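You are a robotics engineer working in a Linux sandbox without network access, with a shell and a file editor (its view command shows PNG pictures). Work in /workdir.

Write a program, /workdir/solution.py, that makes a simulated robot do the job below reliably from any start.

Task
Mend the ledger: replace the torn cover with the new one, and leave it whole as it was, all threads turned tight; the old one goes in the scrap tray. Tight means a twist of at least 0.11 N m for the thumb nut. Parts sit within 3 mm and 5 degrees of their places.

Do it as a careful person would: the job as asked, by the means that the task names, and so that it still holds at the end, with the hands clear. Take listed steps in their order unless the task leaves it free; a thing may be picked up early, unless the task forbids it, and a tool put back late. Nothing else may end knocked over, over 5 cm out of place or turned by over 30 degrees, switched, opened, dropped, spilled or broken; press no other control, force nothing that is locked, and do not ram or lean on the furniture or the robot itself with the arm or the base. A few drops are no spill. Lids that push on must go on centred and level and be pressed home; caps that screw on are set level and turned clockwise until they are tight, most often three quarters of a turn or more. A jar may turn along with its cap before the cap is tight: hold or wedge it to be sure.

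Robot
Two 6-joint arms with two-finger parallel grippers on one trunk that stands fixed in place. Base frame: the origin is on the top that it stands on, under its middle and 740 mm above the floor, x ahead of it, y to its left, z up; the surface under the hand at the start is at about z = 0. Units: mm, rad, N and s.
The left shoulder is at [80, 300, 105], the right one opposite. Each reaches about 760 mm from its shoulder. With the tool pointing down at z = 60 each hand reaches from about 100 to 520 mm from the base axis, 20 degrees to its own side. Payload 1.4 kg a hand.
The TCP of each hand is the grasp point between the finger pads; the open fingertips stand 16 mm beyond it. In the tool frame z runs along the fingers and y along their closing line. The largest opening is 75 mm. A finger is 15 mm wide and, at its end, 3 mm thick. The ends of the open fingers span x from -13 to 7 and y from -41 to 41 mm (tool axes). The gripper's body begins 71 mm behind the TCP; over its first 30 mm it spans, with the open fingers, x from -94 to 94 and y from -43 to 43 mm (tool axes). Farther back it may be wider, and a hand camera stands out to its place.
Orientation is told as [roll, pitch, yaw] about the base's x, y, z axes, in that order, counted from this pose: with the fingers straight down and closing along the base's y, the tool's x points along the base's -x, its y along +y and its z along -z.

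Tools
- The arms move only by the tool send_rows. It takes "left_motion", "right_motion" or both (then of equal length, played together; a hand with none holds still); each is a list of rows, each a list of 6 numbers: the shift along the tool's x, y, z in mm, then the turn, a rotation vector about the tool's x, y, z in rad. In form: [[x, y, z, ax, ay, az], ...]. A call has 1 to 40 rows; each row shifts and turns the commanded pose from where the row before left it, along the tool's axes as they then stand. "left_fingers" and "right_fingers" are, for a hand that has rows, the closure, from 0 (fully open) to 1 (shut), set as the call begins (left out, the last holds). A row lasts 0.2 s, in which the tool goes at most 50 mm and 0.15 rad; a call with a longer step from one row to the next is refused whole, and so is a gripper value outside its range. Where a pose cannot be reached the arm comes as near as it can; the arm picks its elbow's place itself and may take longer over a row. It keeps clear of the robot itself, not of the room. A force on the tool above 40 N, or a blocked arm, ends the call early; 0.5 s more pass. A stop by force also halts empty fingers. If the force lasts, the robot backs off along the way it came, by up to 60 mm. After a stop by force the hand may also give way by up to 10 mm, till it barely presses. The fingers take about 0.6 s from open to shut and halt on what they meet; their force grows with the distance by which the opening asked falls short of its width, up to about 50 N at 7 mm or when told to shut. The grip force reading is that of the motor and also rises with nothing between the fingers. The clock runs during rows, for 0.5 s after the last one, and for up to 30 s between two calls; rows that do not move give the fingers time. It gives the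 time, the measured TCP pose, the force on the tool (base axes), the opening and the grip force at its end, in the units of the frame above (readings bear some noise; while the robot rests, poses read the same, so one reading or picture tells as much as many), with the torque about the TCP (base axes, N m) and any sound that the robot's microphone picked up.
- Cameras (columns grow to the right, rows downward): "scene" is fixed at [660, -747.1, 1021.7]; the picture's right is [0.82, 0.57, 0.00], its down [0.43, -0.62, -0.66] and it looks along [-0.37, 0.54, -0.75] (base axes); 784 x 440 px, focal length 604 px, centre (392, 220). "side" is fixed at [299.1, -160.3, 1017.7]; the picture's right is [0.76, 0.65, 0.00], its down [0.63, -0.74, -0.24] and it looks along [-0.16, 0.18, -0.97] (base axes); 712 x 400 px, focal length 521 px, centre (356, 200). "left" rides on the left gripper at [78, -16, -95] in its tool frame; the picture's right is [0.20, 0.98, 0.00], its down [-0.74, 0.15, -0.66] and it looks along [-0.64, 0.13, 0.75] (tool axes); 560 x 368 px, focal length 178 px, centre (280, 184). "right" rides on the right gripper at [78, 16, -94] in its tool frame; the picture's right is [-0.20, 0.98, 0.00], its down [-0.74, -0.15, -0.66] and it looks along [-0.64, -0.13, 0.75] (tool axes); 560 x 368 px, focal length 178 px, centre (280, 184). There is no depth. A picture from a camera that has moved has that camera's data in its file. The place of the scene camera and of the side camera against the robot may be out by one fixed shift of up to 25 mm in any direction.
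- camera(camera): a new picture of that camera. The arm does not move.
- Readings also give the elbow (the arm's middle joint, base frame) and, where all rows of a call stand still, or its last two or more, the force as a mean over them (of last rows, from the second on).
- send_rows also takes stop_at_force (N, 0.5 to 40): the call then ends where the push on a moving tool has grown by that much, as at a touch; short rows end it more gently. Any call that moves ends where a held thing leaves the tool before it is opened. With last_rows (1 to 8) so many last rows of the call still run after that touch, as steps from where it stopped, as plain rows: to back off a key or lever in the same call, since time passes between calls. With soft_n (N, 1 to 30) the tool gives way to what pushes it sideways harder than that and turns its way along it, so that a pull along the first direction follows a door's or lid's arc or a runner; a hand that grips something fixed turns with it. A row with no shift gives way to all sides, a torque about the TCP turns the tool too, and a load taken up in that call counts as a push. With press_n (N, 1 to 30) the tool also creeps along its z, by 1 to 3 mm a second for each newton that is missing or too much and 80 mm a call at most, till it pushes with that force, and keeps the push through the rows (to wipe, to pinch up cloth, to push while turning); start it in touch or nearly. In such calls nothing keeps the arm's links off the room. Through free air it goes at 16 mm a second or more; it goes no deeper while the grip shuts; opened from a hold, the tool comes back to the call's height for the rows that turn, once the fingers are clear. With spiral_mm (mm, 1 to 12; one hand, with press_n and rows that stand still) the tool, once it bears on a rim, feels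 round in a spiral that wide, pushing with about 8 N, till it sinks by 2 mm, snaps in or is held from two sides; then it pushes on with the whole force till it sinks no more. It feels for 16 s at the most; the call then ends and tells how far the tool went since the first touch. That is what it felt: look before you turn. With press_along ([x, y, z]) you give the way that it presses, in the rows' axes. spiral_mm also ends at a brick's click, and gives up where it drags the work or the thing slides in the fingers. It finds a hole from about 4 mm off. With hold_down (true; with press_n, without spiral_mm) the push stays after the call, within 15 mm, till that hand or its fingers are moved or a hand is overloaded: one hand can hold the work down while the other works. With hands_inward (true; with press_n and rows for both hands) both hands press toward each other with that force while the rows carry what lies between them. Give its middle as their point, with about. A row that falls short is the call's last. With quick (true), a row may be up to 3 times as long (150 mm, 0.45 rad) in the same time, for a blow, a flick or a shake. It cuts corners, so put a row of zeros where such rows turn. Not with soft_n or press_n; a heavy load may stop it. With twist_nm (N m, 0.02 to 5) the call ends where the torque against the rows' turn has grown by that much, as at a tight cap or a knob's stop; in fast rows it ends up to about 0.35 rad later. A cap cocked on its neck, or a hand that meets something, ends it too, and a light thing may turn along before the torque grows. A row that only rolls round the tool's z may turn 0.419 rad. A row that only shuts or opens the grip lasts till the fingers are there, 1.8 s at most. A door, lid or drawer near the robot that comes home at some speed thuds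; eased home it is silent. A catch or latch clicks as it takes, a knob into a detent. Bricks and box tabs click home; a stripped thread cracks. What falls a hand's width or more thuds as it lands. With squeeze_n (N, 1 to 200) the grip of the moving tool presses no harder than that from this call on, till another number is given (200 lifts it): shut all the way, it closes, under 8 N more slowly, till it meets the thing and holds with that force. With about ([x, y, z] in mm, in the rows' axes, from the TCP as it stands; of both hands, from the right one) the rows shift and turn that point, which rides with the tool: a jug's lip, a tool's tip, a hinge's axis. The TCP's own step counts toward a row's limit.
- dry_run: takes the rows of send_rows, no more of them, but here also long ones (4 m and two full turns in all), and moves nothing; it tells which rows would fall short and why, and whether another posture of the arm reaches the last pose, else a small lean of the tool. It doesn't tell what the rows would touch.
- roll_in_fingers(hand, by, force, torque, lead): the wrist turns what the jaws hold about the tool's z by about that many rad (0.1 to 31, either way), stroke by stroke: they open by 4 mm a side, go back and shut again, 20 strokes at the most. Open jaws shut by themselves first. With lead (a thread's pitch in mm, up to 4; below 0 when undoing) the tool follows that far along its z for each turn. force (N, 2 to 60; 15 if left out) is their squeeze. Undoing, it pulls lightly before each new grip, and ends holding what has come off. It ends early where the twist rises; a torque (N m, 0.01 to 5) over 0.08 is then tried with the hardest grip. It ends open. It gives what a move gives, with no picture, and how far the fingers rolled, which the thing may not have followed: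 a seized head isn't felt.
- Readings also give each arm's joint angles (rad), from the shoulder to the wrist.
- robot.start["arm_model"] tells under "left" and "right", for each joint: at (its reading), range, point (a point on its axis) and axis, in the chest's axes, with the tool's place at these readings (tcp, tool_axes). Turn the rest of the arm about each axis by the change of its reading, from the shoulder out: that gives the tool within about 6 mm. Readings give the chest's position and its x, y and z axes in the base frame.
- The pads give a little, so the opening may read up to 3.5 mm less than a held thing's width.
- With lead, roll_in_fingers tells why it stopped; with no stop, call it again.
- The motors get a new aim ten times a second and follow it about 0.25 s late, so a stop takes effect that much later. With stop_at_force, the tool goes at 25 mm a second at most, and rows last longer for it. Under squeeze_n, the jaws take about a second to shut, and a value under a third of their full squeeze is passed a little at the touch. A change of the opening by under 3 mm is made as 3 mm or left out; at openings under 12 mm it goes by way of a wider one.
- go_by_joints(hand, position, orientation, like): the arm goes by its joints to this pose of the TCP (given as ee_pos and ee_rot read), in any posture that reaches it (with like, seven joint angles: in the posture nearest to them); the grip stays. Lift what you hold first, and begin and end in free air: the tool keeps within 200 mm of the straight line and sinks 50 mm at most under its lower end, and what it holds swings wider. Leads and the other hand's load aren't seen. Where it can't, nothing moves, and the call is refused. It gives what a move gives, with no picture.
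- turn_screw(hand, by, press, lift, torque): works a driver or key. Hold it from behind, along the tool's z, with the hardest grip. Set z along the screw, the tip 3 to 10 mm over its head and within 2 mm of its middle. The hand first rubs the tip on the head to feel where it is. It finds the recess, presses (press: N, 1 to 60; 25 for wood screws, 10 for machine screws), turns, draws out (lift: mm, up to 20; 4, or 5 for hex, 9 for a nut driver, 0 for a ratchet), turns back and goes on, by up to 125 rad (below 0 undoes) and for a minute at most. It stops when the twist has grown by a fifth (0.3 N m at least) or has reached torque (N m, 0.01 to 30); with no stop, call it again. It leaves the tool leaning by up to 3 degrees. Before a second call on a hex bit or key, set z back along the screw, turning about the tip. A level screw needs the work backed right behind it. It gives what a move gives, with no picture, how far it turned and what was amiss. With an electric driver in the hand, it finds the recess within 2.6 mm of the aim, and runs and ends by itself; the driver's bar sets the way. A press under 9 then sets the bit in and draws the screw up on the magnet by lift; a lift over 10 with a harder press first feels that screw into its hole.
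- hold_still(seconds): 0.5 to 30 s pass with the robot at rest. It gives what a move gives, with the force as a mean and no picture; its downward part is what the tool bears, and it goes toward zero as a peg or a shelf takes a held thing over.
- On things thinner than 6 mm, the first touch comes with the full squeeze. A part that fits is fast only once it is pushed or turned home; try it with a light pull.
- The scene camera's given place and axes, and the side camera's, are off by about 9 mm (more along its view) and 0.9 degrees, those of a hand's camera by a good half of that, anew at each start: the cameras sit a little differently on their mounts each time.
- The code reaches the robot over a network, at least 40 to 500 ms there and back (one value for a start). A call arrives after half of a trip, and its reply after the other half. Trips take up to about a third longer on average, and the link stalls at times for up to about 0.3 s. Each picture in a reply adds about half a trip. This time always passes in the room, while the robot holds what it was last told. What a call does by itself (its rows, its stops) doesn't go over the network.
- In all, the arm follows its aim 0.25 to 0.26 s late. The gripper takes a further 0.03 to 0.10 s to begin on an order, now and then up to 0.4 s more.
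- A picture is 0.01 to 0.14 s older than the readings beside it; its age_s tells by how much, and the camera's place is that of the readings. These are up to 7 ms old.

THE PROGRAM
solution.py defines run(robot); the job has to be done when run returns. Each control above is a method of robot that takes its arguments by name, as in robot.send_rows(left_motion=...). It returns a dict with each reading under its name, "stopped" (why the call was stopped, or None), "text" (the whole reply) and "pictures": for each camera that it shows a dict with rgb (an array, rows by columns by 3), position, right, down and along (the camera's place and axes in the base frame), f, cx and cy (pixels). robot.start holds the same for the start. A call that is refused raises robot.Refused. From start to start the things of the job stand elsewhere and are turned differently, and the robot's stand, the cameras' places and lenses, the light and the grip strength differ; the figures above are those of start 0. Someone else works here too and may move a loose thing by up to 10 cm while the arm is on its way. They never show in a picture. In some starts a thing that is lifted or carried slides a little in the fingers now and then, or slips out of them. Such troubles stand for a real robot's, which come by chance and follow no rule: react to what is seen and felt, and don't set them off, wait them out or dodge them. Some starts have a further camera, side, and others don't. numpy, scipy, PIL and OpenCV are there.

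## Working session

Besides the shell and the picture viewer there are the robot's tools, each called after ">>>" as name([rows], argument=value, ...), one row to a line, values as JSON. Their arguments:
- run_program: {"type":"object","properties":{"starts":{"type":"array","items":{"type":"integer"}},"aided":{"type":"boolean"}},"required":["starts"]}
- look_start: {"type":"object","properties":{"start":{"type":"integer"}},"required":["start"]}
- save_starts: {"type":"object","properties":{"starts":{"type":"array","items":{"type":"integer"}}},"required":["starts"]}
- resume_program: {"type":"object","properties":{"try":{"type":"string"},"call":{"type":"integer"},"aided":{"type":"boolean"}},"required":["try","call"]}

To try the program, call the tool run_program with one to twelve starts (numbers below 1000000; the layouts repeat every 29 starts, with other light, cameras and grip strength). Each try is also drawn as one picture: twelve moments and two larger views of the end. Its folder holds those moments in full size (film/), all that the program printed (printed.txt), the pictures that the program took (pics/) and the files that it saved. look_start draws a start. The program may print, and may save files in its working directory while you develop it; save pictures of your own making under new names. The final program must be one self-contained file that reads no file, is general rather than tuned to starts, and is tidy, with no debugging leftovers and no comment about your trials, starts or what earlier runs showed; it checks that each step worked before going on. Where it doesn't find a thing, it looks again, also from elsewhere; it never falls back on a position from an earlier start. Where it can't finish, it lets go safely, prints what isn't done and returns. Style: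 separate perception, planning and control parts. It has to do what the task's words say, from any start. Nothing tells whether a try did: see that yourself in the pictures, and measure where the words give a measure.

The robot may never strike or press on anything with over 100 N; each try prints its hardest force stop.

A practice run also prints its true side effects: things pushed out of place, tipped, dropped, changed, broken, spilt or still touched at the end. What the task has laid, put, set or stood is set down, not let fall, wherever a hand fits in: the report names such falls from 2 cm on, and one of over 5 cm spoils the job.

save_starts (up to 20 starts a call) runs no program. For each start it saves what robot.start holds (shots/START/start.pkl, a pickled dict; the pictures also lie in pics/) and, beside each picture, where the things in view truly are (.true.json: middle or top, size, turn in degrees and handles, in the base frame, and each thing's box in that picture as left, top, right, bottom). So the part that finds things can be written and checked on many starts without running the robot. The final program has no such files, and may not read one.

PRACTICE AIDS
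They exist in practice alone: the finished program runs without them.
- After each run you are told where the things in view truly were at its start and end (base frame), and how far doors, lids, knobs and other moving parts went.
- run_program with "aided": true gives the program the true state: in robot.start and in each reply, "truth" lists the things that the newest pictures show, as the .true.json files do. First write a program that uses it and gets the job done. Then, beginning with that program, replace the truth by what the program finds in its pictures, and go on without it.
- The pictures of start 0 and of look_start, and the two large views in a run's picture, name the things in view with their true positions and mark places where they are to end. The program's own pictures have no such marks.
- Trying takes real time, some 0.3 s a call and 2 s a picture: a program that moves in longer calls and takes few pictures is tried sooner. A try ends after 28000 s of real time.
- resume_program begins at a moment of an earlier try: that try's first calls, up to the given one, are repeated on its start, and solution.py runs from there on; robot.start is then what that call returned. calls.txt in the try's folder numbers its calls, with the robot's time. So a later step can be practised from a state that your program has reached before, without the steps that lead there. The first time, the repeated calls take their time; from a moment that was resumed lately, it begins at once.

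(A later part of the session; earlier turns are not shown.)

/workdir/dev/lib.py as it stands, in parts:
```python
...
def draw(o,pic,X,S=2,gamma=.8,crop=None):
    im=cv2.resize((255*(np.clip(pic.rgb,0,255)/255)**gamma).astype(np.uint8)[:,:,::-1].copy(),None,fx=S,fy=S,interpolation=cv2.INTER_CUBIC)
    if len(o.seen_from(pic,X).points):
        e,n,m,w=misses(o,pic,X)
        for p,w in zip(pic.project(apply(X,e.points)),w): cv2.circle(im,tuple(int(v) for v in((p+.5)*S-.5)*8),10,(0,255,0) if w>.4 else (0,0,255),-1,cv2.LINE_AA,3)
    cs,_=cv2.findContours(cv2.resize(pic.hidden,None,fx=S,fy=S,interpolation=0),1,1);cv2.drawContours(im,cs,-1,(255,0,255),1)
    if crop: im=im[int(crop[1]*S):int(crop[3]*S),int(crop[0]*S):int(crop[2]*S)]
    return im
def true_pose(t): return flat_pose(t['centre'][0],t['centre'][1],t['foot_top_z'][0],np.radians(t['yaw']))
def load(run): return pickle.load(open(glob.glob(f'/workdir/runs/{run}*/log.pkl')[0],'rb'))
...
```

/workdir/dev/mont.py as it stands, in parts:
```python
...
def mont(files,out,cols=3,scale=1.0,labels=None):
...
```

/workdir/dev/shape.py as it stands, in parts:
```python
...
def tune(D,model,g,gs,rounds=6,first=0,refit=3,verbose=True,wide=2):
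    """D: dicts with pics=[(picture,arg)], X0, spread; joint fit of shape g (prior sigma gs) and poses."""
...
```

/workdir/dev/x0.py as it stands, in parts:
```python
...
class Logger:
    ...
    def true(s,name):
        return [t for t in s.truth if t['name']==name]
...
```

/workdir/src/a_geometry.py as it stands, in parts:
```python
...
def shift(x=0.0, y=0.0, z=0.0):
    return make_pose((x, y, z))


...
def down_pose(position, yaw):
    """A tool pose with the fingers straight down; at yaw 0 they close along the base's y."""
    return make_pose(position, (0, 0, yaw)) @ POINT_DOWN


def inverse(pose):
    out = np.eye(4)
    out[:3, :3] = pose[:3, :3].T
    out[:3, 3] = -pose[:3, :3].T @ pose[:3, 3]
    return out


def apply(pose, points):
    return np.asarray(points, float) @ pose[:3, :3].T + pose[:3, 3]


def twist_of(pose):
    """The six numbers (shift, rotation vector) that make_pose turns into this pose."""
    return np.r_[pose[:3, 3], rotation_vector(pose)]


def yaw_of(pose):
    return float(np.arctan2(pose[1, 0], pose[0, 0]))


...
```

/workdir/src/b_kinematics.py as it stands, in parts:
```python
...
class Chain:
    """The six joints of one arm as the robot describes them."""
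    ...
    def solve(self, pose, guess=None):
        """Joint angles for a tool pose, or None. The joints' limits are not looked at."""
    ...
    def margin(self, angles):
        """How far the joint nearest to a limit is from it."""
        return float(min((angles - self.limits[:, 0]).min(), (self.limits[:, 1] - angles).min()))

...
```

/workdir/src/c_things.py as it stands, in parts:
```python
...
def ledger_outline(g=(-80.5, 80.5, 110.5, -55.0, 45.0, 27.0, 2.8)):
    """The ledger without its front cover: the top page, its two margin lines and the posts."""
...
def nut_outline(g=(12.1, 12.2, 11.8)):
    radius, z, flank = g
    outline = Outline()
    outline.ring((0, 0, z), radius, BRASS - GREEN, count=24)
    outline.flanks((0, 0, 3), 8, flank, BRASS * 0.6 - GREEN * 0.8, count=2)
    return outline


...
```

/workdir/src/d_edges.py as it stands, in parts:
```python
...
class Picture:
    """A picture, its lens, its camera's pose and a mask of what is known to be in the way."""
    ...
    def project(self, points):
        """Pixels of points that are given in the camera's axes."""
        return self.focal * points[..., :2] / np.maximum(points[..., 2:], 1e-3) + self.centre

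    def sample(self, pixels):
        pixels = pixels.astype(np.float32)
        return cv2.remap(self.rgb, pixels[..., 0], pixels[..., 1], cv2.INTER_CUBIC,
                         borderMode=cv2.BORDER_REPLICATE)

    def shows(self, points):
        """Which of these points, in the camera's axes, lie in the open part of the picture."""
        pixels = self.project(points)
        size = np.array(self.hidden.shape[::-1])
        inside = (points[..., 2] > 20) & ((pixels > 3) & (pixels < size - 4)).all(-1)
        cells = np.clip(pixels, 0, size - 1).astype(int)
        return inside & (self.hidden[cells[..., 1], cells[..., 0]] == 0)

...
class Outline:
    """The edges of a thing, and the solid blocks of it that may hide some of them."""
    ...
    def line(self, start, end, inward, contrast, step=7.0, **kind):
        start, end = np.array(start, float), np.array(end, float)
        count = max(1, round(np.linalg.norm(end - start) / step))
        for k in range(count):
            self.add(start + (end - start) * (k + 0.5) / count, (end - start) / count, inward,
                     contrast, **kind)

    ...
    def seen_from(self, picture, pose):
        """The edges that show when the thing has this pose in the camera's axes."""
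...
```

View /workdir/view/m.png

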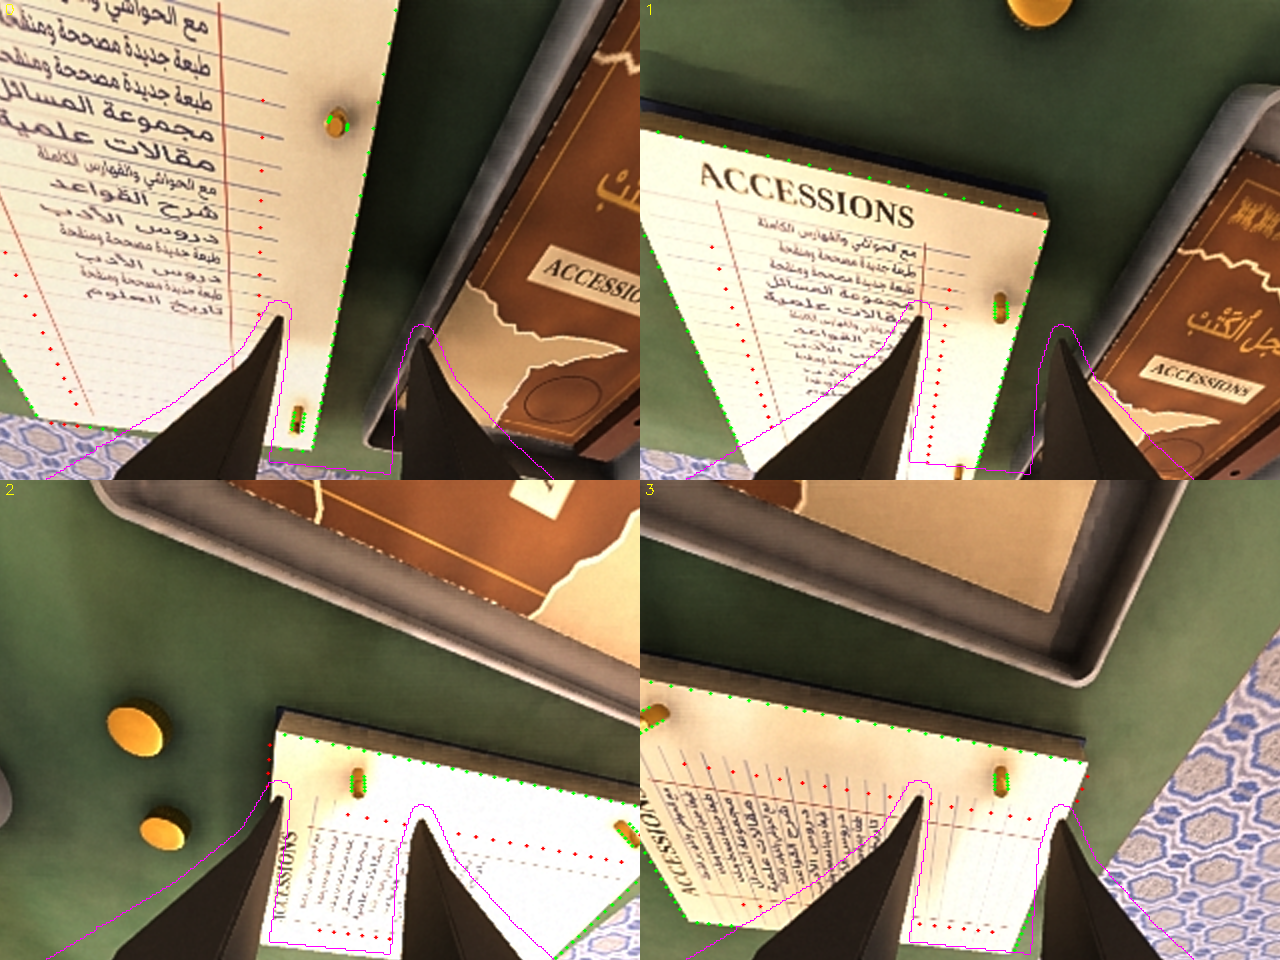

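```bash
cd /workdir/dev; cat x0.py; cat e6.py; cat mont.py; cat layouts.py
```

```text
import pickle,os,time
CAMERA_IN_TOOL={'left':make_pose((77.8,-16.15,-94.9),(0,0,0)),'right':make_pose((77.8,16.15,-94.9),(0,0,0))}
def read_pose(reply,side):
    pose=np.eye(4);pose[:3,:3]=Rotation.from_euler('xyz',reply[side+'_ee_rot']).as_matrix();pose[:3,3]=reply[side+'_ee_pos'];return pose@POINT_DOWN
def adjoint(T):
    R,p=T[:3,:3],T[:3,3];A=np.zeros((6,6));A[:3,:3]=A[3:,3:]=R;A[:3,3:]=np.cross(p,R.T).T;return A
class Logger:
    def __init__(s,robot): s.r=robot;s.start=robot.start;s.Refused=robot.Refused;s.log=[('start',{},robot.start)];s.truth=robot.start.get('truth')
    def __getattr__(s,name):
        def f(**k):
            r=getattr(s.r,name)(**k);s.log.append((name,k,r));s.truth=r.get('truth',s.truth);return r
        return f
    def save(s): pickle.dump(s.log,open('log.pkl','wb'))
    def true(s,name):
        return [t for t in s.truth if t['name']==name]
SAG=np.radians([0,.1,.25,.85,.85,0])
class Arm:
    SIG=np.r_[[.035]*6,np.radians([1e-3,.15,.15,.3,.3,1e-3]),[3.5]*3,[.006]*3]
    def __init__(s,robot,side):
        s.robot,s.side=robot,side;s.chain=Chain(robot.start,side);s.take(robot.start);s.command=s.read.copy()
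        s.mount=CAMERA_IN_TOOL[side].copy();s.mount[:3,:3]=s.read[:3,:3].T@Picture(robot.start['pictures'][side]).pose[:3,:3]
        s.x=np.zeros(18);s.obs=[];s.marks={};s.bias=np.zeros(6)
    def take(s,r):
        s.last=r;s.read=read_pose(r,s.side);q=np.array(r[s.side+'_joint angles'])[Chain.JOINTS];s.q=s.chain.solve(s.read,q)
        s.width=r[s.side+'_gripper_width'];s.force=np.array(r.get(s.side+'_mean force',r[s.side+'_contact_force']));return r
    def bend(s,q): return s.x[:6]+(SAG+s.x[6:12])*s.chain.weight_torques(q)
    def pose(s): return s.chain.forward(s.q+s.bend(s.q))
    def eye(s): return s.mount@make_pose(s.x[12:15],s.x[15:18])
    def angles(s,T,guess=None):
        q=s.chain.solve(T,guess)
        if q is None: return None
        q=q-s.bend(q-s.x[:6]);return q if s.chain.margin(q)>.01 else None
    def learn(s,mark,O,X,H):
        s.marks.setdefault(mark,O.copy());S=np.linalg.inv(H)*.3+np.diag([.4**2]*3+[.003**2]*3)
        s.obs.append((mark,s.q.copy(),s.chain.weight_torques(s.q),X,np.linalg.inv(np.linalg.cholesky(S))))
        names=list(s.marks)
        for it in range(4):
            n=18+3*len(names);A=np.zeros((n,n));b=np.zeros(n);A[:18,:18]=np.diag(s.SIG**-2);b[:18]=-s.x/s.SIG**2;A[18:,18:]=np.eye(n-18)*1e-6
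            for mark,q,tau,X,W in s.obs:
                T,ax,pt=s.chain.links(q+s.x[:6]+(SAG+s.x[6:12])*tau);C=T@s.eye();O=s.marks[mark];Ad=adjoint(inverse(C))
                e=twist_of(X@inverse(O)@C);J=np.zeros((6,n));J[:,:6]=Ad@np.r_[np.cross(pt,ax).T,ax.T];J[:,6:12]=J[:,:6]*tau;J[:,12:18]=np.eye(6)
                k=18+3*names.index(mark);J[:,k:k+3]=-(Ad@adjoint(O))[:,[0,1,5]]
                J,e=W@J,W@e;w=1/(1+(e@e)/30) if it else 1;A+=w*J.T@J;b-=w*J.T@e
            d=np.linalg.solve(A,b);s.x+=d[:18]
            for i,m in enumerate(names): v=d[18+3*i:21+3*i];s.marks[m]=s.marks[m]@flat_pose(v[0],v[1],0,v[2])
        s.cov=np.linalg.inv(A);return e
    def rows_to(s,poses):
        rows=[]
        for P in poses:
            e=twist_of(inverse(s.command)@P);n=int(max(np.linalg.norm(e[:3])/45,np.linalg.norm(e[3:])/.145))+1;A=s.command
            for k in range(n): B=blend(A,P,(k+1)/n);rows.append([float(v) for v in twist_of(inverse(s.command)@B)]);s.command=B
        return rows
    def send(s,rows,fingers=None,**k):
        if fingers is not None: k[s.side+'_fingers']=float(fingers)
        while len(rows)>40: s.take(s.robot.send_rows(**{s.side+'_motion':rows[:40]},**k));rows=rows[40:]
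        return s.take(s.robot.send_rows(**{s.side+'_motion':rows},**k))
    def go(s,T,step=28,still=0,line=False,**k):
        q0=s.chain.solve(s.command,s.q);q1=s.angles(T)
        assert q1 is not None,('unreachable',T[:3,3],tool_yaw(T))
        P0,P1=s.command,s.chain.forward(q1)
        d=np.linalg.norm(P1[:3,3]-P0[:3,3]);n=int(np.ceil(max(1,d/step,np.abs(q1-q0).max()/.09)*1.2))
        u=np.arange(1,n+1)/n;u=.6*u+.4*(.5-.5*np.cos(np.pi*u))
        poses=[blend(P0,P1,v) if line else s.chain.forward(q0+(q1-q0)*v) for v in u]
        return s.send(s.rows_to(poses)+[[0]*6]*still,**k)
    def error(s,T): return twist_of(inverse(s.pose())@T)
    def settle(s,T,tol=.7,tries=4,**k):
        for i in range(tries):
            e=s.error(T)
            if np.linalg.norm(e[:3])<tol and np.linalg.norm(e[3:])<.008: break
            s.send(s.rows_to([s.command@make_pose(e[:3]/2,e[3:]/2),s.command@make_pose(e[:3],e[3:])]),**k)
        return s.error(T)
    def resync(s): s.command=s.read.copy()
    def picture(s):
        pic=Picture(s.robot.camera(camera=s.side)['pictures'][s.side]);hand_mask(pic,s.side,s.width);return pic
    def look(s,mark,model,guess=None,learn=True):
        pic=s.picture();O=s.marks.get(mark,guess);X0=inverse(s.pose()@s.eye())@O;best=None
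        tries=[np.eye(4)] if len(s.obs)>3 and mark in s.marks else [flat_pose(x,y,0,0) for x in(0,-12,12) for y in(0,-12,12)]
        for D in tries:
            X,info=fit(model,pic,X0@D);ql=(info['W']>.4).mean()
            if best is None or ql>best[0]: best=(ql,X,info)
        ql,X,info=best
        if ql>.7 and learn: s.learn(mark,O,X,info['H'])
        Ow=s.pose()@s.eye()@X
        print(' look',len(s.robot.log)-1,mark,'q %.2f'%ql,Ow[:3,3].round(1),np.degrees(rotation_vector(Ow)).round(2))
        return Ow
    def say(s,tag,r=None):
        r=r or s.last;T=s.pose();h=s.side
        print(len(s.robot.log)-1,tag,'t',r['time'],'tcp',T[:3,3].round(1),'yaw %.1f tilt %.1f'%(np.degrees(tool_yaw(T)),np.degrees(tilt_of(T))),'F',s.force,'M',r[h+'_moment'],'w',s.width,r[h+'_grasp_force'],r['stopped'])
def true_pose(t): return flat_pose(t['centre'][0],t['centre'][1],t['foot_top_z'][0],np.radians(t['yaw']))
def calibrate(arm,mark,model,O,n=8,seed=0):
    rng=np.random.default_rng(seed);k=0
    while k<n:
        c=O[:3,3];rad=np.arctan2(*(c-arm.chain.foot)[1::-1]);yaw=rad+[0,.7,1.5,.7,0,-.7,-1.5,-.7][k%8]
        p=c+np.r_[rng.uniform(-60,60,2),0];p[2]=rng.uniform(95,150)
        T=down_pose(p,yaw)@make_pose(turn=(rng.uniform(-.15,.15),rng.uniform(-.25,.1),0))
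        if arm.angles(T) is None: continue
        k+=1;arm.go(T,still=2,fingers=.3);arm.look(mark,model,O)
    print('cal',np.degrees(arm.x[:6]).round(1),arm.x[12:15].round(1),'sd',np.sqrt(np.diag(arm.cov))[12:15].round(1))
def extra(r):
    t=r['text'];return ' | '.join(l for l in t.split('\n') if not any(l.startswith(k) for k in('left','right','chest','time')))[:300]
def turn(a,c,y0,y1,z0,z1,lead=0,**k):
    n=int(np.ceil(abs(y1-y0)/.13));poses=[];q=None
    for u in np.arange(1,n+1)/n:
        T=down_pose((c[0],c[1],z0+(z1-z0)*u),y0+(y1-y0)*u);qq=a.angles(T);assert qq is not None;poses.append(a.chain.forward(qq))
    return a.send(a.rows_to([a.command]*lead+poses),**k)
def nuts(robot): return [(t['centre'],t['yaw'],t['tilt']) for t in robot.true('thumb nut')+robot.true('post-bound ledger')]
def radial(a,c): return np.arctan2(*(np.array(c)-a.chain.foot)[1::-1])
def unscrew(a,m,y,z=56,test=False):
    robot=a.robot;c=apply(a.marks['torn'],(69,y,0));rad=radial(a,c);lo,hi=rad-1.8,rad+1.8
    a.go(down_pose((c[0],c[1],85),lo),still=2,fingers=.5);c=apply(a.look('torn',m),(69,y,0))
    a.go(down_pose((c[0],c[1],z),lo),line=True,step=6,still=1)
    for k in range(12):
        turn(a,c,lo,hi,z,z+.57,lead=5,fingers=1,squeeze_n=30);z+=.57
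        if test and k==2:
            for dz in(3,6,9,12): a.go(down_pose((c[0],c[1],z+dz),hi),line=True,step=2,still=2);a.say('pull');a.picture();print(nuts(robot))
            a.go(down_pose((c[0],c[1],z),hi),line=True,step=2)
        if k<11:
            turn(a,c,hi,lo,z,z,lead=3,fingers=.5)
            if k%3==2: c=apply(a.look('torn',m,learn=False),(69,y,0))
    a.go(down_pose((c[0],c[1],z+25),hi),line=True,step=4);a.say('up');a.picture();print(nuts(robot))
def touch(a,depth,force=3,step=2):
    T=a.command;n=int(np.ceil(depth/step))
    r=a.send(a.rows_to([shift(z=-depth*(k+1)/n)@T for k in range(n)]),stop_at_force=force);a.say('touch');print(extra(r))
    if r['stopped']: a.command=shift(z=a.read[2,3]-T[2,3])@T
    return r
def run(robot):
    np.set_printoptions(suppress=True,precision=2,linewidth=200)
    robot=Logger(robot);a=Arm(robot,'left');m=cover_edges(G,True,True)
    try:
        O=true_pose(robot.true('torn cover')[0])
        calibrate(a,'torn',m,O)
        for y,spot in((70,(110,70)),(-70,(125,10))):
            unscrew(a,m,y,test=False)
            rad=radial(a,spot+(0,));a.go(down_pose(spot+(90,),rad));a.go(down_pose(spot+(30,),rad),line=True,step=12,still=1);a.picture()
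            touch(a,25);a.send([[0]*6]*3);a.say('rest');a.send([[0]*6]*3,fingers=.45);T=shift(z=60)@a.pose();a.go(T,line=True,step=10,still=1);print(a.error(T));a.picture();print(nuts(robot))
            a.go(shift(z=25)@T)
        m2=cover_edges(G,True,False);O=a.marks['torn'];c=apply(O,(69,0,0));yaw=yaw_of(O)-np.pi/2
        a.go(down_pose((c[0],c[1],85),yaw),still=2,fingers=.45);O=a.look('torn2',m2,O);c=apply(O,(69.3,0,0));yaw=yaw_of(O)-np.pi/2
        T=down_pose((c[0],c[1],45),yaw);a.go(T,line=True,step=8,still=1);print(a.settle(T));a.picture()
        a.send([[0]*6]*6,fingers=1,squeeze_n=45);a.say('grip')
        for dz in(6,12,18,24,40): a.go(shift(z=dz)@T,line=True,step=2,still=2);a.say('lift')
        a.look('held',m2,shift(z=40)@O,learn=False);print([(t['centre'],t['yaw'],t['tilt']) for t in robot.true('torn cover')+robot.true('post-bound ledger')])
        hold=inverse(T)@O
        t=robot.true('scrap tray')[0];Tr=flat_pose(t['centre'][0]-12,t['centre'][1]+5,4,np.radians(t['yaw']))
        a.go(shift(z=62)@Tr@inverse(hold),step=15,still=2);a.picture();robot.camera(camera='side')
        a.go(shift(z=12)@Tr@inverse(hold),line=True,step=8,still=2);a.picture();touch(a,20);a.send([[0]*6]*3,fingers=.5);a.go(shift(z=70)@a.pose(),line=True,step=10);a.picture()
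        print([(t['centre'],t['yaw'],t['tilt']) for t in robot.true('torn cover')+robot.true('scrap tray')])
        for x,y,z,dy in((69,0,100,0),(69,0,70,0),(90,0,66,0),(69,70,75,0),(69,70,75,-1.57),(69,-70,75,-1.57),(0,0,130,-1),(20,0,130,-2.5)):
            c=apply(O,(x,y,0));T=down_pose((c[0],c[1],z),yaw+dy)
            if a.angles(T) is not None: a.go(T,still=2,fingers=.3);a.picture()
        robot.camera(camera='scene');robot.camera(camera='side')
    finally: robot.save()
import sys,cv2,numpy as np
def mont(files,out,cols=3,scale=1.0,labels=None):
    ims=[cv2.imread(f) if isinstance(f,str) else f for f in files]
    ims=[cv2.resize(i,None,fx=scale,fy=scale,interpolation=cv2.INTER_CUBIC if scale>1 else cv2.INTER_AREA) for i in ims]
    h=max(i.shape[0] for i in ims); w=max(i.shape[1] for i in ims)
    rows=(len(ims)+cols-1)//cols
    o=np.zeros((rows*h,cols*w,3),np.uint8)
    for k,i in enumerate(ims):
        r,c=divmod(k,cols)
        o[r*h:r*h+i.shape[0],c*w:c*w+i.shape[1]]=i
        lab=labels[k] if labels else (files[k][-28:] if isinstance(files[k],str) else str(k))
        cv2.putText(o,str(lab),(c*w+4,r*h+14),0,0.5,(0,255,255),1)
    cv2.imwrite(out,o)
if __name__=='__main__':
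    mont(sys.argv[4:],sys.argv[1],int(sys.argv[2]),float(sys.argv[3]))
import json,pickle,numpy as np
for s in range(40):
    t=json.load(open(f'shots/{s}/pics/000_scene.true.json'))['things']
    d=pickle.load(open(f'shots/{s}/start.pkl','rb'))
    print(s, list(d['pictures']), d['pictures']['scene']['position'], d['pictures']['scene']['f'], d['pictures']['side']['position'], d['left_ee_pos'], d['right_ee_pos'])
    for x in t:
        if x['name'] in ('post-bound ledger','new cover','thumb nut','scrap tray','torn cover'):
            print('    ',x['name'],x['centre'],x['size'],x['yaw'],x['foot_top_z'])
    print('     other:',[(x['name'],x.get('centre'),x['size']) for x in t if x['name'] not in ('post-bound ledger','new cover','thumb nut','scrap tray','torn cover','scrap')][:3])
```

```bash
cd /workdir/dev; cat > t5.py <<'EOF'
from lib import *
from shape import tune
P,O,W=pickle.load(open('p010.pkl','rb'))
def pic(i):
    p=Picture.__new__(Picture);p.__dict__=P[i][0];return p
print(list(P))
Ol=O@shift(z=-27)
ids=[i for i in P if i>=121]
D=[dict(pics=[(pic(i),())],X0=inverse(pic(i).pose)@Ol,spread=[2,2,.7,.004,.004,.01]) for i in ids]
g,s=tune(D,lambda g:ledger_outline(g),np.array([-80.5,81.5,111,-49.,33,27,2.8]),np.array([3,3,3,5,5,.05,.5]),first=1)
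print(g,s)
for d in D: print(twist_of(inverse(d['X0'])@d['X'])*[1,1,1,57,57,57],d['q'])
ims=[draw(ledger_outline(g),d['pics'][0][0],d['X'],2,1.5,(100,0,420,240)) for d in D[:6]]
mont(ims,'/workdir/view/m.png',2)
for t in P[ids[0]][1]: print(t)
EOF
python3 t5.py
```

```text
[2, 4, 6, 8, 10, 12, 14, 16, 18, 26, 33, 40, 47, 50, 55, 58, 66, 73, 80, 87, 90, 95, 98, 103, 110, 112, 115, 119, 121, 123, 125, 127, 129, 131, 133, 135]
0 rms 0.473 share 1.0 1.0 8
1 rms 0.235 share 1.0 1.0 8
2 rms 0.166 share 1.0 1.0 8
3 rms 0.156 share 1.0 1.0 8
4 rms 0.156 share 1.0 1.0 8
5 rms 0.156 share 1.0 1.0 8
[-79.92  81.35 108.82 -47.51  32.96  26.99   2.65] [0.2  0.06 0.12 0.16 0.08 0.05 0.03]
[-0.26  0.94 -0.32 -0.1  -0.18 -0.31] 1.0
[-0.44  0.83 -0.44 -0.06 -0.24 -0.35] 1.0
[-0.42  1.12 -0.06 -0.07 -0.27 -0.22] 1.0
[-0.57  0.85 -0.29 -0.03 -0.05 -0.36] 1.0
[-0.5   0.22 -0.29 -0.12  0.15 -0.17] 1.0
[-0.1   0.18 -0.03  0.02  0.15 -0.06] 1.0
[-0.95 -0.15  0.1   0.03  0.15 -0.34] 1.0
[-0.77 -0.29 -0.23 -0.03  0.2  -0.13] 1.0
{'name': 'post-bound ledger', 'centre': [303.0, 22.0, 23.0], 'size': [165.0, 225.0, 46.0], 'yaw': 96.0, 'tilt': 0, 'foot_top_z': [0.0, 46.0]}
{'name': 'new cover', 'centre': [288.0, -268.0, 6.0], 'size': [165.0, 225.0, 12.0], 'yaw': -21.0, 'tilt': 0, 'foot_top_z': [0.0, 12.0]}
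{'name': 'thumb nut', 'centre': [134.0, 1.0, 7.0], 'size': [24.0, 24.0, 14.0], 'yaw': -129.0, 'tilt': 0, 'foot_top_z': [0.0, 14.0]}
{'name': 'thumb nut', 'centre': [123.0, 63.0, 7.0], 'size': [24.0, 24.0, 14.0], 'yaw': -94.0, 'tilt': 0, 'foot_top_z': [0.0, 14.0]}
{'name': 'torn cover', 'centre': [253.0, 243.0, 10.0], 'size': [165.0, 225.0, 12.0], 'yaw': 90.0, 'tilt': 0, 'foot_top_z': [4.0, 16.0]}
{'name': 'scrap', 'top': [255.0, 245.0, 4.0], 'size': [199.0, 259.0], 'yaw': 90.0}
{'name': 'scrap tray', 'centre': [255.0, 245.0, 14.0], 'size': [205.0, 265.0, 28.0], 'yaw': 90.0, 'tilt': 0, 'foot_top_z': [0.0, 28.0]}
{'name': 'pocket volume', 'centre': [255.0, -484.0, 62.0], 'size': [22.0, 150.0, 103.0], 'yaw': 90.0, 'tilt': 0, 'foot_top_z': [10.0, 113.0]}
{'name': 'pocket volume', 'centre': [255.0, -538.0, 62.0], 'size': [23.0, 150.0, 103.0], 'yaw': 90.0, 'tilt': 0, 'foot_top_z': [10.0, 113.0]}
{'name': 'sorting stand', 'centre': [255.0, -565.0, 19.0], 'size': [205.0, 130.0, 38.0], 'yaw': 90.0, 'tilt': 0, 'foot_top_z': [0.0, 38.0]}
{'name': 'pocket volume', 'centre': [255.0, -592.0, 62.0], 'size': [20.0, 150.0, 103.0], 'yaw': -90.0, 'tilt': 0, 'foot_top_z': [10.0, 113.0]}
{'name': 'pocket volume', 'centre': [255.0, -646.0, 62.0], 'size': [19.0, 150.0, 103.0], 'yaw': 90.0, 'tilt': 0, 'foot_top_z': [10.0, 113.0]}
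```

```bash
cd /workdir/dev; cat > t6.py <<'EOF'
from lib import *
def ok(ch,T,m=.03):
    q=ch.solve(T);return q is not None and ch.margin(q)>m
for s in range(29):
    T=json.load(open(f'../shots/{s}/pics/000_scene.true.json'))['things'];st=pickle.load(open(f'../shots/{s}/start.pkl','rb'))
    ch={h:Chain(st,h) for h in('left','right')}
    g=lambda n:[t for t in T if t['name']==n]
    O=true_pose(g('post-bound ledger')[0]);N=true_pose(g('new cover')[0]);tr=g('scrap tray')[0];bk=max(g('pocket volume'),key=lambda t:t['centre'][1])
    out=f"{s:2d} L({O[0,3]:.0f},{O[1,3]:.0f},{np.degrees(yaw_of(O)):.0f}) N({N[0,3]:.0f},{N[1,3]:.0f},{np.degrees(yaw_of(N)):.0f}) T({tr['centre'][0]:.0f},{tr['centre'][1]:.0f},{tr['yaw']:.0f}) B{bk['centre'][1]:.0f} |"
    for h in ch:
        out+=' '+h[0].upper()+':'
        for p in apply(O,POSTS):
            rad=np.arctan2(*(p-ch[h].foot)[1::-1]);v=[ok(ch[h],down_pose((p[0],p[1],75),rad+a)) for a in np.arange(-24,25)*.1]
            best=max([len(list(k)) for f,k in itertools.groupby(v) if f]+[0]);out+=f' n{best*.1:.1f}'
        for nm,X,z in(('l',O,80),('n',N,76)):
            out+=' '+nm+''.join('+-'[i] if ok(ch[h],down_pose(apply(X,(69,0,z))*[1,1,0]+[0,0,z],yaw_of(X)+d)) else '.' for i,d in enumerate((np.pi/2,-np.pi/2)))
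    print(out)
print(ch['left'].foot,ch['left'].limits,ch['right'].limits)
EOF
python3 t6.py
```

```text
 0 L(343,62,98) N(252,-244,-20) T(305,295,90) B-434 | L: n4.3 n4.3 l.- n.. R: n0.7 n0.0 l.. n+-
 1 L(212,-33,79) N(282,-294,77) T(305,245,90) B-484 | L: n4.3 n4.3 l.- n.. R: n4.3 n4.3 l+- n.-
 2 L(286,126,98) N(238,-128,-119) T(305,395,90) B-334 | L: n4.5 n4.3 l.- n.. R: n0.0 n0.0 l.. n+-
 3 L(284,-14,85) N(279,-272,161) T(255,245,90) B-484 | L: n4.3 n4.3 l.- n.. R: n4.3 n0.8 l+- n+-
 4 L(303,22,96) N(288,-268,-21) T(255,245,90) B-484 | L: n4.3 n4.3 l.- n.. R: n4.3 n0.0 l.. n+-
 5 L(241,-78,79) N(336,-324,1) T(305,195,90) B-534 | L: n4.3 n4.3 l.- n.. R: n4.3 n4.3 l+- n+-
 6 L(224,65,99) N(287,-247,131) T(305,295,90) B-434 | L: n4.5 n4.3 l+- n.. R: n1.9 n0.0 l+. n.-
 7 L(352,44,110) N(297,-221,-124) T(305,295,90) B-434 | L: n4.3 n4.3 l.- n.. R: n1.6 n0.0 l.. n+.
 8 L(209,-4,92) N(278,-323,-172) T(305,245,90) B-484 | L: n4.3 n4.3 l+- n.. R: n4.3 n4.3 l+- n+-
 9 L(298,-12,75) N(273,-309,45) T(255,245,90) B-484 | L: n4.3 n4.3 l.- n.. R: n4.3 n0.7 l+- n.-
10 L(190,75,86) N(244,-195,97) T(255,345,90) B-384 | L: n4.5 n4.3 l.- n+. R: n1.0 n0.3 l+. n.-
11 L(230,51,112) N(279,-271,173) T(305,295,90) B-434 | L: n4.5 n4.3 l+- n.. R: n4.3 n0.2 l.. n+-
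12 L(257,14,56) N(282,-265,74) T(305,295,90) B-434 | L: n4.3 n4.3 l.- n.. R: n1.2 n1.3 l+- n.-
13 L(261,-31,79) N(270,-308,108) T(255,245,90) B-484 | L: n4.3 n4.3 l.- n.. R: n4.3 n2.0 l+- n.-
14 L(206,76,89) N(328,-194,30) T(305,295,90) B-434 | L: n4.5 n4.3 l.- n.. R: n1.0 n0.0 l+. n+-
15 L(344,53,105) N(274,-251,87) T(305,295,90) B-434 | L: n4.3 n4.3 l.- n.. R: n1.2 n0.0 l.. n.-
16 L(242,-7,114) N(302,-238,90) T(305,295,90) B-434 | L: n4.3 n4.3 l+- n.. R: n4.3 n1.3 l.- n.-
17 L(219,-31,100) N(312,-334,24) T(305,195,90) B-534 | L: n4.3 n4.3 l+- n.. R: n4.3 n4.3 l.- n+-
18 L(223,96,71) N(224,-163,86) T(255,345,90) B-384 | L: n4.5 n4.3 l.- n+- R: n0.0 n0.0 l.. n.-
19 L(357,42,95) N(283,-216,42) T(305,295,90) B-434 | L: n4.3 n4.3 l.- n.. R: n0.8 n0.0 l.. n+-
20 L(279,6,91) N(280,-255,116) T(305,295,90) B-434 | L: n4.3 n4.3 l.- n.. R: n4.3 n0.5 l+- n.-
21 L(313,140,96) N(228,-138,-17) T(305,395,90) B-334 | L: n4.5 n4.3 l.- n.. R: n0.0 n0.0 l.. n+.
22 L(259,0,106) N(281,-277,174) T(255,245,90) B-484 | L: n4.3 n4.3 l+- n.. R: n4.3 n0.9 l.- n+-
23 L(193,-13,71) N(264,-289,-86) T(255,245,90) B-484 | L: n4.3 n4.3 l.- n.. R: n4.3 n4.3 l+- n+.
24 L(248,-26,97) N(281,-291,23) T(305,195,90) B-534 | L: n4.3 n4.3 l+- n.. R: n4.3 n1.9 l.- n+-
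25 L(240,-37,82) N(283,-293,56) T(305,195,90) B-534 | L: n4.3 n4.3 l.- n.. R: n4.3 n4.3 l+- n.-
26 L(328,13,109) N(268,-268,177) T(305,295,90) B-434 | L: n4.3 n4.3 l+- n.. R: n4.3 n0.0 l.. n+-
27 L(198,-104,118) N(253,-378,93) T(305,195,90) B-534 | L: n4.3 n4.3 l+- n.. R: n4.5 n4.3 l.- n.-
28 L(252,57,88) N(274,-261,51) T(305,295,90) B-434 | L: n4.5 n4.3 l.- n.. R: n1.2 n0.0 l+. n+-
[ 60.  300.3   0. ] [[-2.58  3.02]
 [-1.54  2.06]
 [ 0.03  3.05]
 [-1.54  1.54]
 [ 0.03  3.11]
 [-2.06  2.06]] [[-2.58  3.02]
 [-1.54  2.06]
 [ 0.03  3.05]
 [-1.54  1.54]
 [ 0.03  3.11]
 [-2.06  2.06]]
```

```bash
cd /workdir/dev; cat > t7.py <<'EOF'
from lib import *
# colour statistics relative to the table, per class
def lc(c): 
    l=np.log(np.asarray(c,float)+8);return np.array([l[0]-l[1],l[2]-l[1],l.mean()])
S={}
def med(p,pts):
    X=apply(inverse(p.pose),pts);ok=p.shows(X)
    if ok.sum()<len(pts)*.3: return None
    return np.median(p.sample(p.project(X[ok])[None])[0],0)
def grid(x0,x1,y0,y1,z): return np.array([(x,y,z) for x in np.linspace(x0,x1,12) for y in np.linspace(y0,y1,12)])
for s in range(40):
    T=json.load(open(f'../shots/{s}/pics/000_scene.true.json'))['things'];st=pickle.load(open(f'../shots/{s}/start.pkl','rb'))
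    g=lambda n:true_pose([t for t in T if t['name']==n][0])
    for cam in('scene','side'):
        p=Picture(st['pictures'][cam]);X=apply(inverse(p.pose),np.array([(x,y,0) for x in range(100,440,8) for y in range(-600,600,8)]));C=p.sample(p.project(X[p.shows(X)])[None])[0]
        C=C[(C[:,1]>C[:,0])&(C[:,1]>C[:,2])];ref=np.median(C,0);S.setdefault('table',[]).append(lc(ref))
        for n,pts in(('new',apply(g('new cover'),grid(-60,40,-80,80,3))),('torn',apply(g('torn cover'),grid(-40,40,-60,80,3))),('tray',apply(g('scrap tray'),grid(-70,70,-100,100,4))),('floor',grid(620,700,-200,200,0))):
            c=med(p,pts)
            if c is not None: S.setdefault(n,[]).append(lc(c)-lc(ref))
for n,v in S.items(): v=np.array(v);print(n,len(v),np.percentile(v,[5,25,50,75,95],axis=0).T.tolist().__repr__()[:0],*np.percentile(v,[5,25,50,75,95],axis=0).T)
mont([f'/workdir/shots/{s}/pics/000_scene.png' for s in(1,2,7,13,18,21,27,33,36)],'/workdir/view/m.png',3,.62,labels=[1,2,7,13,18,21,27,33,36])
EOF
python3 t7.py; python3 - <<'EOF'
import pickle,numpy as np,glob
np.set_printoptions(suppress=True,precision=2,linewidth=200)
for run in sorted(glob.glob('/workdir/runs/*/log.pkl')):
    L=pickle.load(open(run,'rb'))
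    try:
        F=np.array([r['left_contact_force']+r['left_moment'] for n,k,r in L if 'left_moment' in r]);print(run,len(F),F.std(0),np.abs(F).max(0))
    except Exception as e: print(run,e)
L=pickle.load(open('/workdir/runs/010_start4/log.pkl','rb'))
print([r['text'] for n,k,r in L if r.get('stopped')][0])
EOF
```

```text
table 80  [-0.2  -0.15 -0.13 -0.12 -0.08] [-0.28 -0.26 -0.23 -0.2  -0.17] [4.34 4.46 4.54 4.61 4.74]
new 80  [-0.16 -0.13 -0.11 -0.1  -0.05] [0.59 0.63 0.65 0.66 0.68] [-0.18 -0.13 -0.1  -0.06 -0.02]
torn 80  [0.42 0.46 0.47 0.48 0.49] [-0.18 -0.15 -0.13 -0.11 -0.08] [-0.15 -0.11 -0.08 -0.04  0.04]
tray 80  [0.16 0.17 0.18 0.18 0.19] [0.15 0.17 0.17 0.18 0.19] [0.25 0.31 0.34 0.37 0.42]
floor 45  [0.14 0.15 0.16 0.18 0.18] [0.23 0.25 0.26 0.28 0.3 ] [0.29 0.42 0.48 0.54 0.61]
/workdir/runs/003_start0/log.pkl 63 [1.1  0.99 0.82 0.02 0.02 0.03] [3.2  2.6  2.   0.05 0.06 0.09]
/workdir/runs/004_start0/log.pkl 44 [1.05 0.82 0.73 0.02 0.02 0.02] [4.   1.9  2.8  0.05 0.05 0.06]
/workdir/runs/004_start12/log.pkl 44 [1.21 0.81 0.76 0.02 0.03 0.02] [5.7  2.1  3.4  0.05 0.1  0.05]
/workdir/runs/004_start4/log.pkl 44 [1.22 0.89 0.73 0.02 0.02 0.02] [3.3  2.6  2.3  0.06 0.06 0.04]
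/workdir/runs/005_start1/log.pkl 114 [0.92 0.96 0.64 0.02 0.02 0.02] [4.1  2.9  2.3  0.07 0.07 0.06]
/workdir/runs/005_start12/log.pkl 114 [0.99 0.76 0.65 0.02 0.02 0.02] [3.6  2.5  1.7  0.08 0.05 0.08]
/workdir/runs/005_start4/log.pkl 114 [1.06 0.74 0.78 0.02 0.02 0.02] [3.6  2.4  2.6  0.06 0.06 0.07]
/workdir/runs/007_start4/log.pkl 23 [1.21 1.14 0.79 0.02 0.03 0.02] [3.4  4.2  1.9  0.03 0.06 0.04]
/workdir/runs/008_start4/log.pkl 104 [0.96 1.   1.24 0.04 0.05 0.03] [2.7  2.9  5.4  0.15 0.17 0.07]
/workdir/runs/009_start4/log.pkl 80 [1.39 1.28 1.41 0.05 0.06 0.03] [4.2  2.8  6.6  0.17 0.2  0.08]
/workdir/runs/010_start4/log.pkl 99 [1.28 1.18 0.9  0.04 0.06 0.03] [3.9  3.5  3.   0.13 0.2  0.08]
time: 215.2
left_ee_pos: [109.6, 52.7, 22.0]
left_ee_rot: [-0.028, -0.057, -1.319]
left_contact_force: [1.3, -1.4, 0.1]
left_moment: [0.03, 0.03, -0.02]
left_gripper_width: 23.1
left_grasp_force: 25.7
left_joint angles: [1.349, 0.12, 0.0, 2.112, 0.852, 1.545, 0.03]
left_elbow: [71.0, 249.9, 367.1]
right_ee_pos: [396.4, -296.0, 121.5]
right_ee_rot: [0.006, 0.03, 0.002]
right_contact_force: [0.2, -0.5, 0.3]
right_moment: [-0.03, 0.03, -0.01]
right_gripper_width: 75.0
right_grasp_force: 0.1
right_joint angles: [0.009, 0.454, 0.0, 1.285, 1.431, 1.566, 0.005]
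right_elbow: [196.0, -298.9, 342.1]
left joints allow a turn about the tool's z of: [0.698, -2.094]
chest position: [0.1, -0.0, 104.9]
chest axes: [[1.0, 0.0, 0.0], [0.0, 1.0, 0.0], [0.0, 0.0, 1.0]]
stopped in row 9 (left hand): the force on the tool changed by as much as was asked; the commanded pose now lies on the row's line, as far along as the tool got
```

View /workdir/view/m.png

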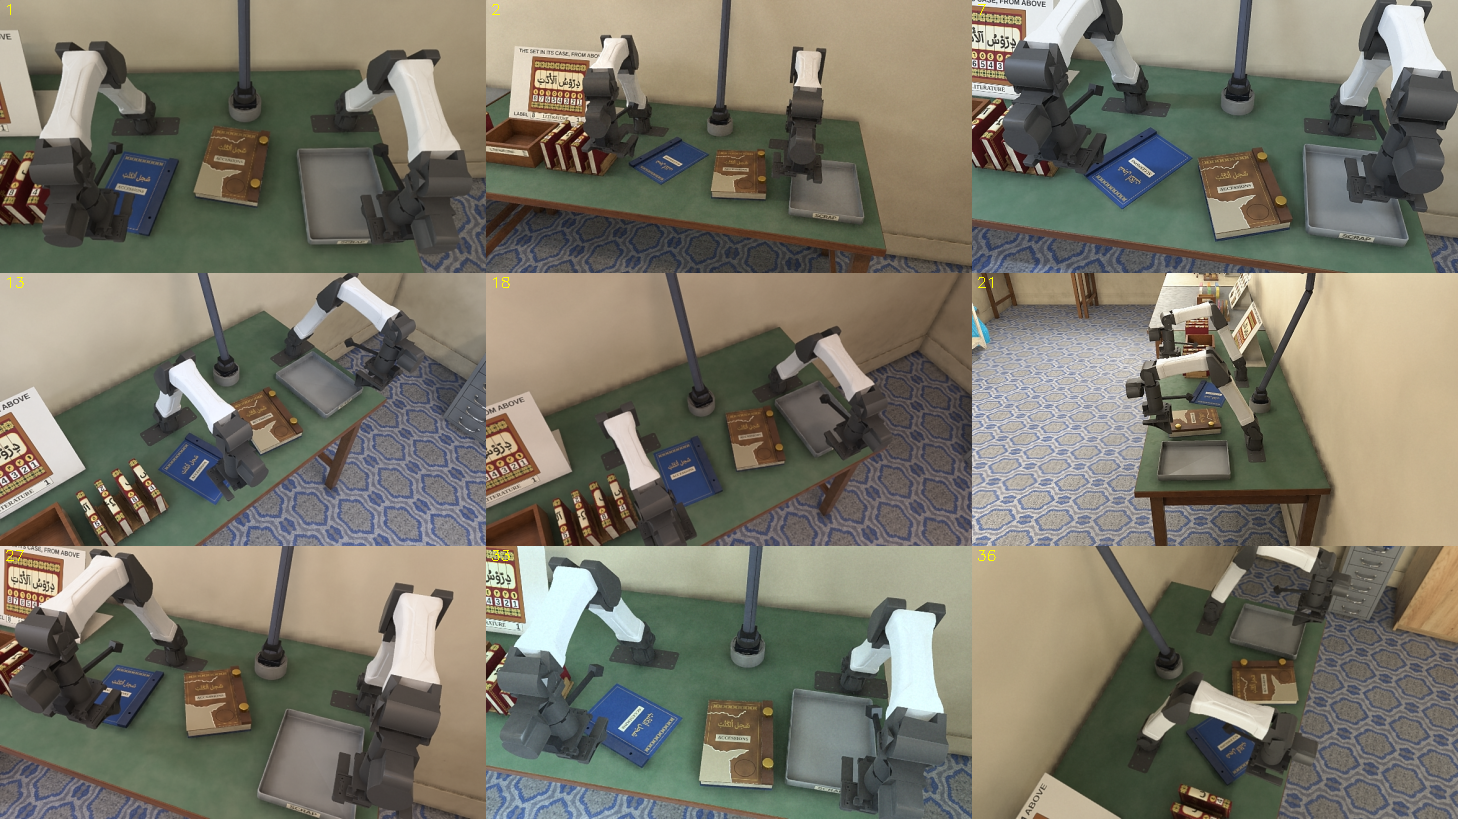

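```bash
cd /workdir/dev; cat > t8.py <<'EOF'
from lib import *
from shape import tune
P,O,W=pickle.load(open('p010.pkl','rb'))
def pic(i):
    p=Picture.__new__(Picture);p.__dict__=P[i][0];return p
def tray(g):
    x,y,z,dx=g;o=Outline();c=(1,-2,1)
    for way in (1,-1):
        for (a,b,h,f) in((x,y,z,-1),(x-dx,y-dx,0,1)):
            o.line((a*way,15-b,h),(a*way,b-15,h),(-way,0,0),c,step=10,facing=(f*way,0,0))
            o.line((15-a,b*way,h),(a-15,b*way,h),(0,-way,0),c,step=10,facing=(0,f*way,0))
    return o
T=W@true_pose([t for t in P[2][1] if t['name']=='scrap tray'][0])
g=np.array([102.5,132.5,28,1.])
ids=[i for i in P if len(tray(g).seen_from(pic(i),inverse(pic(i).pose)@T).points)>25 and i not in(103,110,112,115)];print(ids)
D=[dict(pics=[(pic(i),())],X0=inverse(pic(i).pose)@T,spread=[1.5,1.5,.7,.004,.004,.01]) for i in ids]
g,s=tune(D,tray,g,np.array([3,3,.5,3]),first=1);print(g,s,[round(d['q'],2) for d in D])
ims=[draw(tray(g),d['pics'][0][0],d['X'],1,.8) for d in D[:5]+D[-4:]]
# nuts
D2=[]
for i in P:
    for t in P[i][1]:
        if t['name']=='thumb nut' and t['foot_top_z'][0]<1 and i>55:
            p=pic(i);X=inverse(p.pose)@W@true_pose(t)
            if len(nut_outline().seen_from(p,X).points)>14 and X[2,3]<260: D2.append(dict(pics=[(p,())],X0=X,spread=[3,3,.5,.003,.003,1e-4],i=i))
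g,s=tune(D2,nut_outline,np.array([12.1,12.8,11.8]),np.array([1,1,1.]),first=1);print(g,s,[(d['i'],round(d['q'],2)) for d in D2])
for d in D2[:6]:
    p=d['pics'][0][0];c=p.project(d['X'][:3,3]);ims.append(draw(nut_outline(g),p,d['X'],5,.8,(max(0,c[0]-50),max(0,c[1]-36),c[0]+50,c[1]+36)))
mont(ims,'/workdir/view/m.png',3,.9)
EOF
python3 t8.py
```

```text
[2, 4, 6, 8, 18, 26, 33, 40, 47, 58, 66, 73, 80, 87, 98, 119, 121, 123, 125, 127, 129, 135]
0 rms 0.331 share 0.59 0.18 22
1 rms 0.182 share 0.59 0.15 22
2 rms 0.161 share 0.59 0.15 12
3 rms 0.15 share 0.52 0.0 12
4 rms 0.149 share 0.51 0.0 12
5 rms 0.15 share 0.51 0.0 12
[102.53 133.21  27.92   0.96] [0.37 0.41 0.37 0.54] [np.float64(0.66), np.float64(0.76), np.float64(0.92), np.float64(0.65), np.float64(0.17), np.float64(0.26), np.float64(0.21), np.float64(0.07), np.float64(0.81), np.float64(0.84), np.float64(0.8), np.float64(0.8), np.float64(0.86), np.float64(0.3), np.float64(0.31), np.float64(0.93), np.float64(0.72), np.float64(0.22), np.float64(0.18), np.float64(0.06), np.float64(0.76), np.float64(0.0)]
0 rms 0.533 share 1.0 1.0 6
1 rms 0.476 share 1.0 1.0 6
2 rms 0.304 share 0.99 0.93 6
3 rms 0.288 share 0.98 0.93 6
4 rms 0.285 share 0.98 0.93 6
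5 rms 0.285 share 0.98 0.93 6
[11.92 12.34 12.04] [0.07 0.77 0.1 ] [(90, np.float64(1.0)), (95, np.float64(1.0)), (95, np.float64(1.0)), (129, np.float64(0.96)), (129, np.float64(1.0)), (131, np.float64(0.93))]
```

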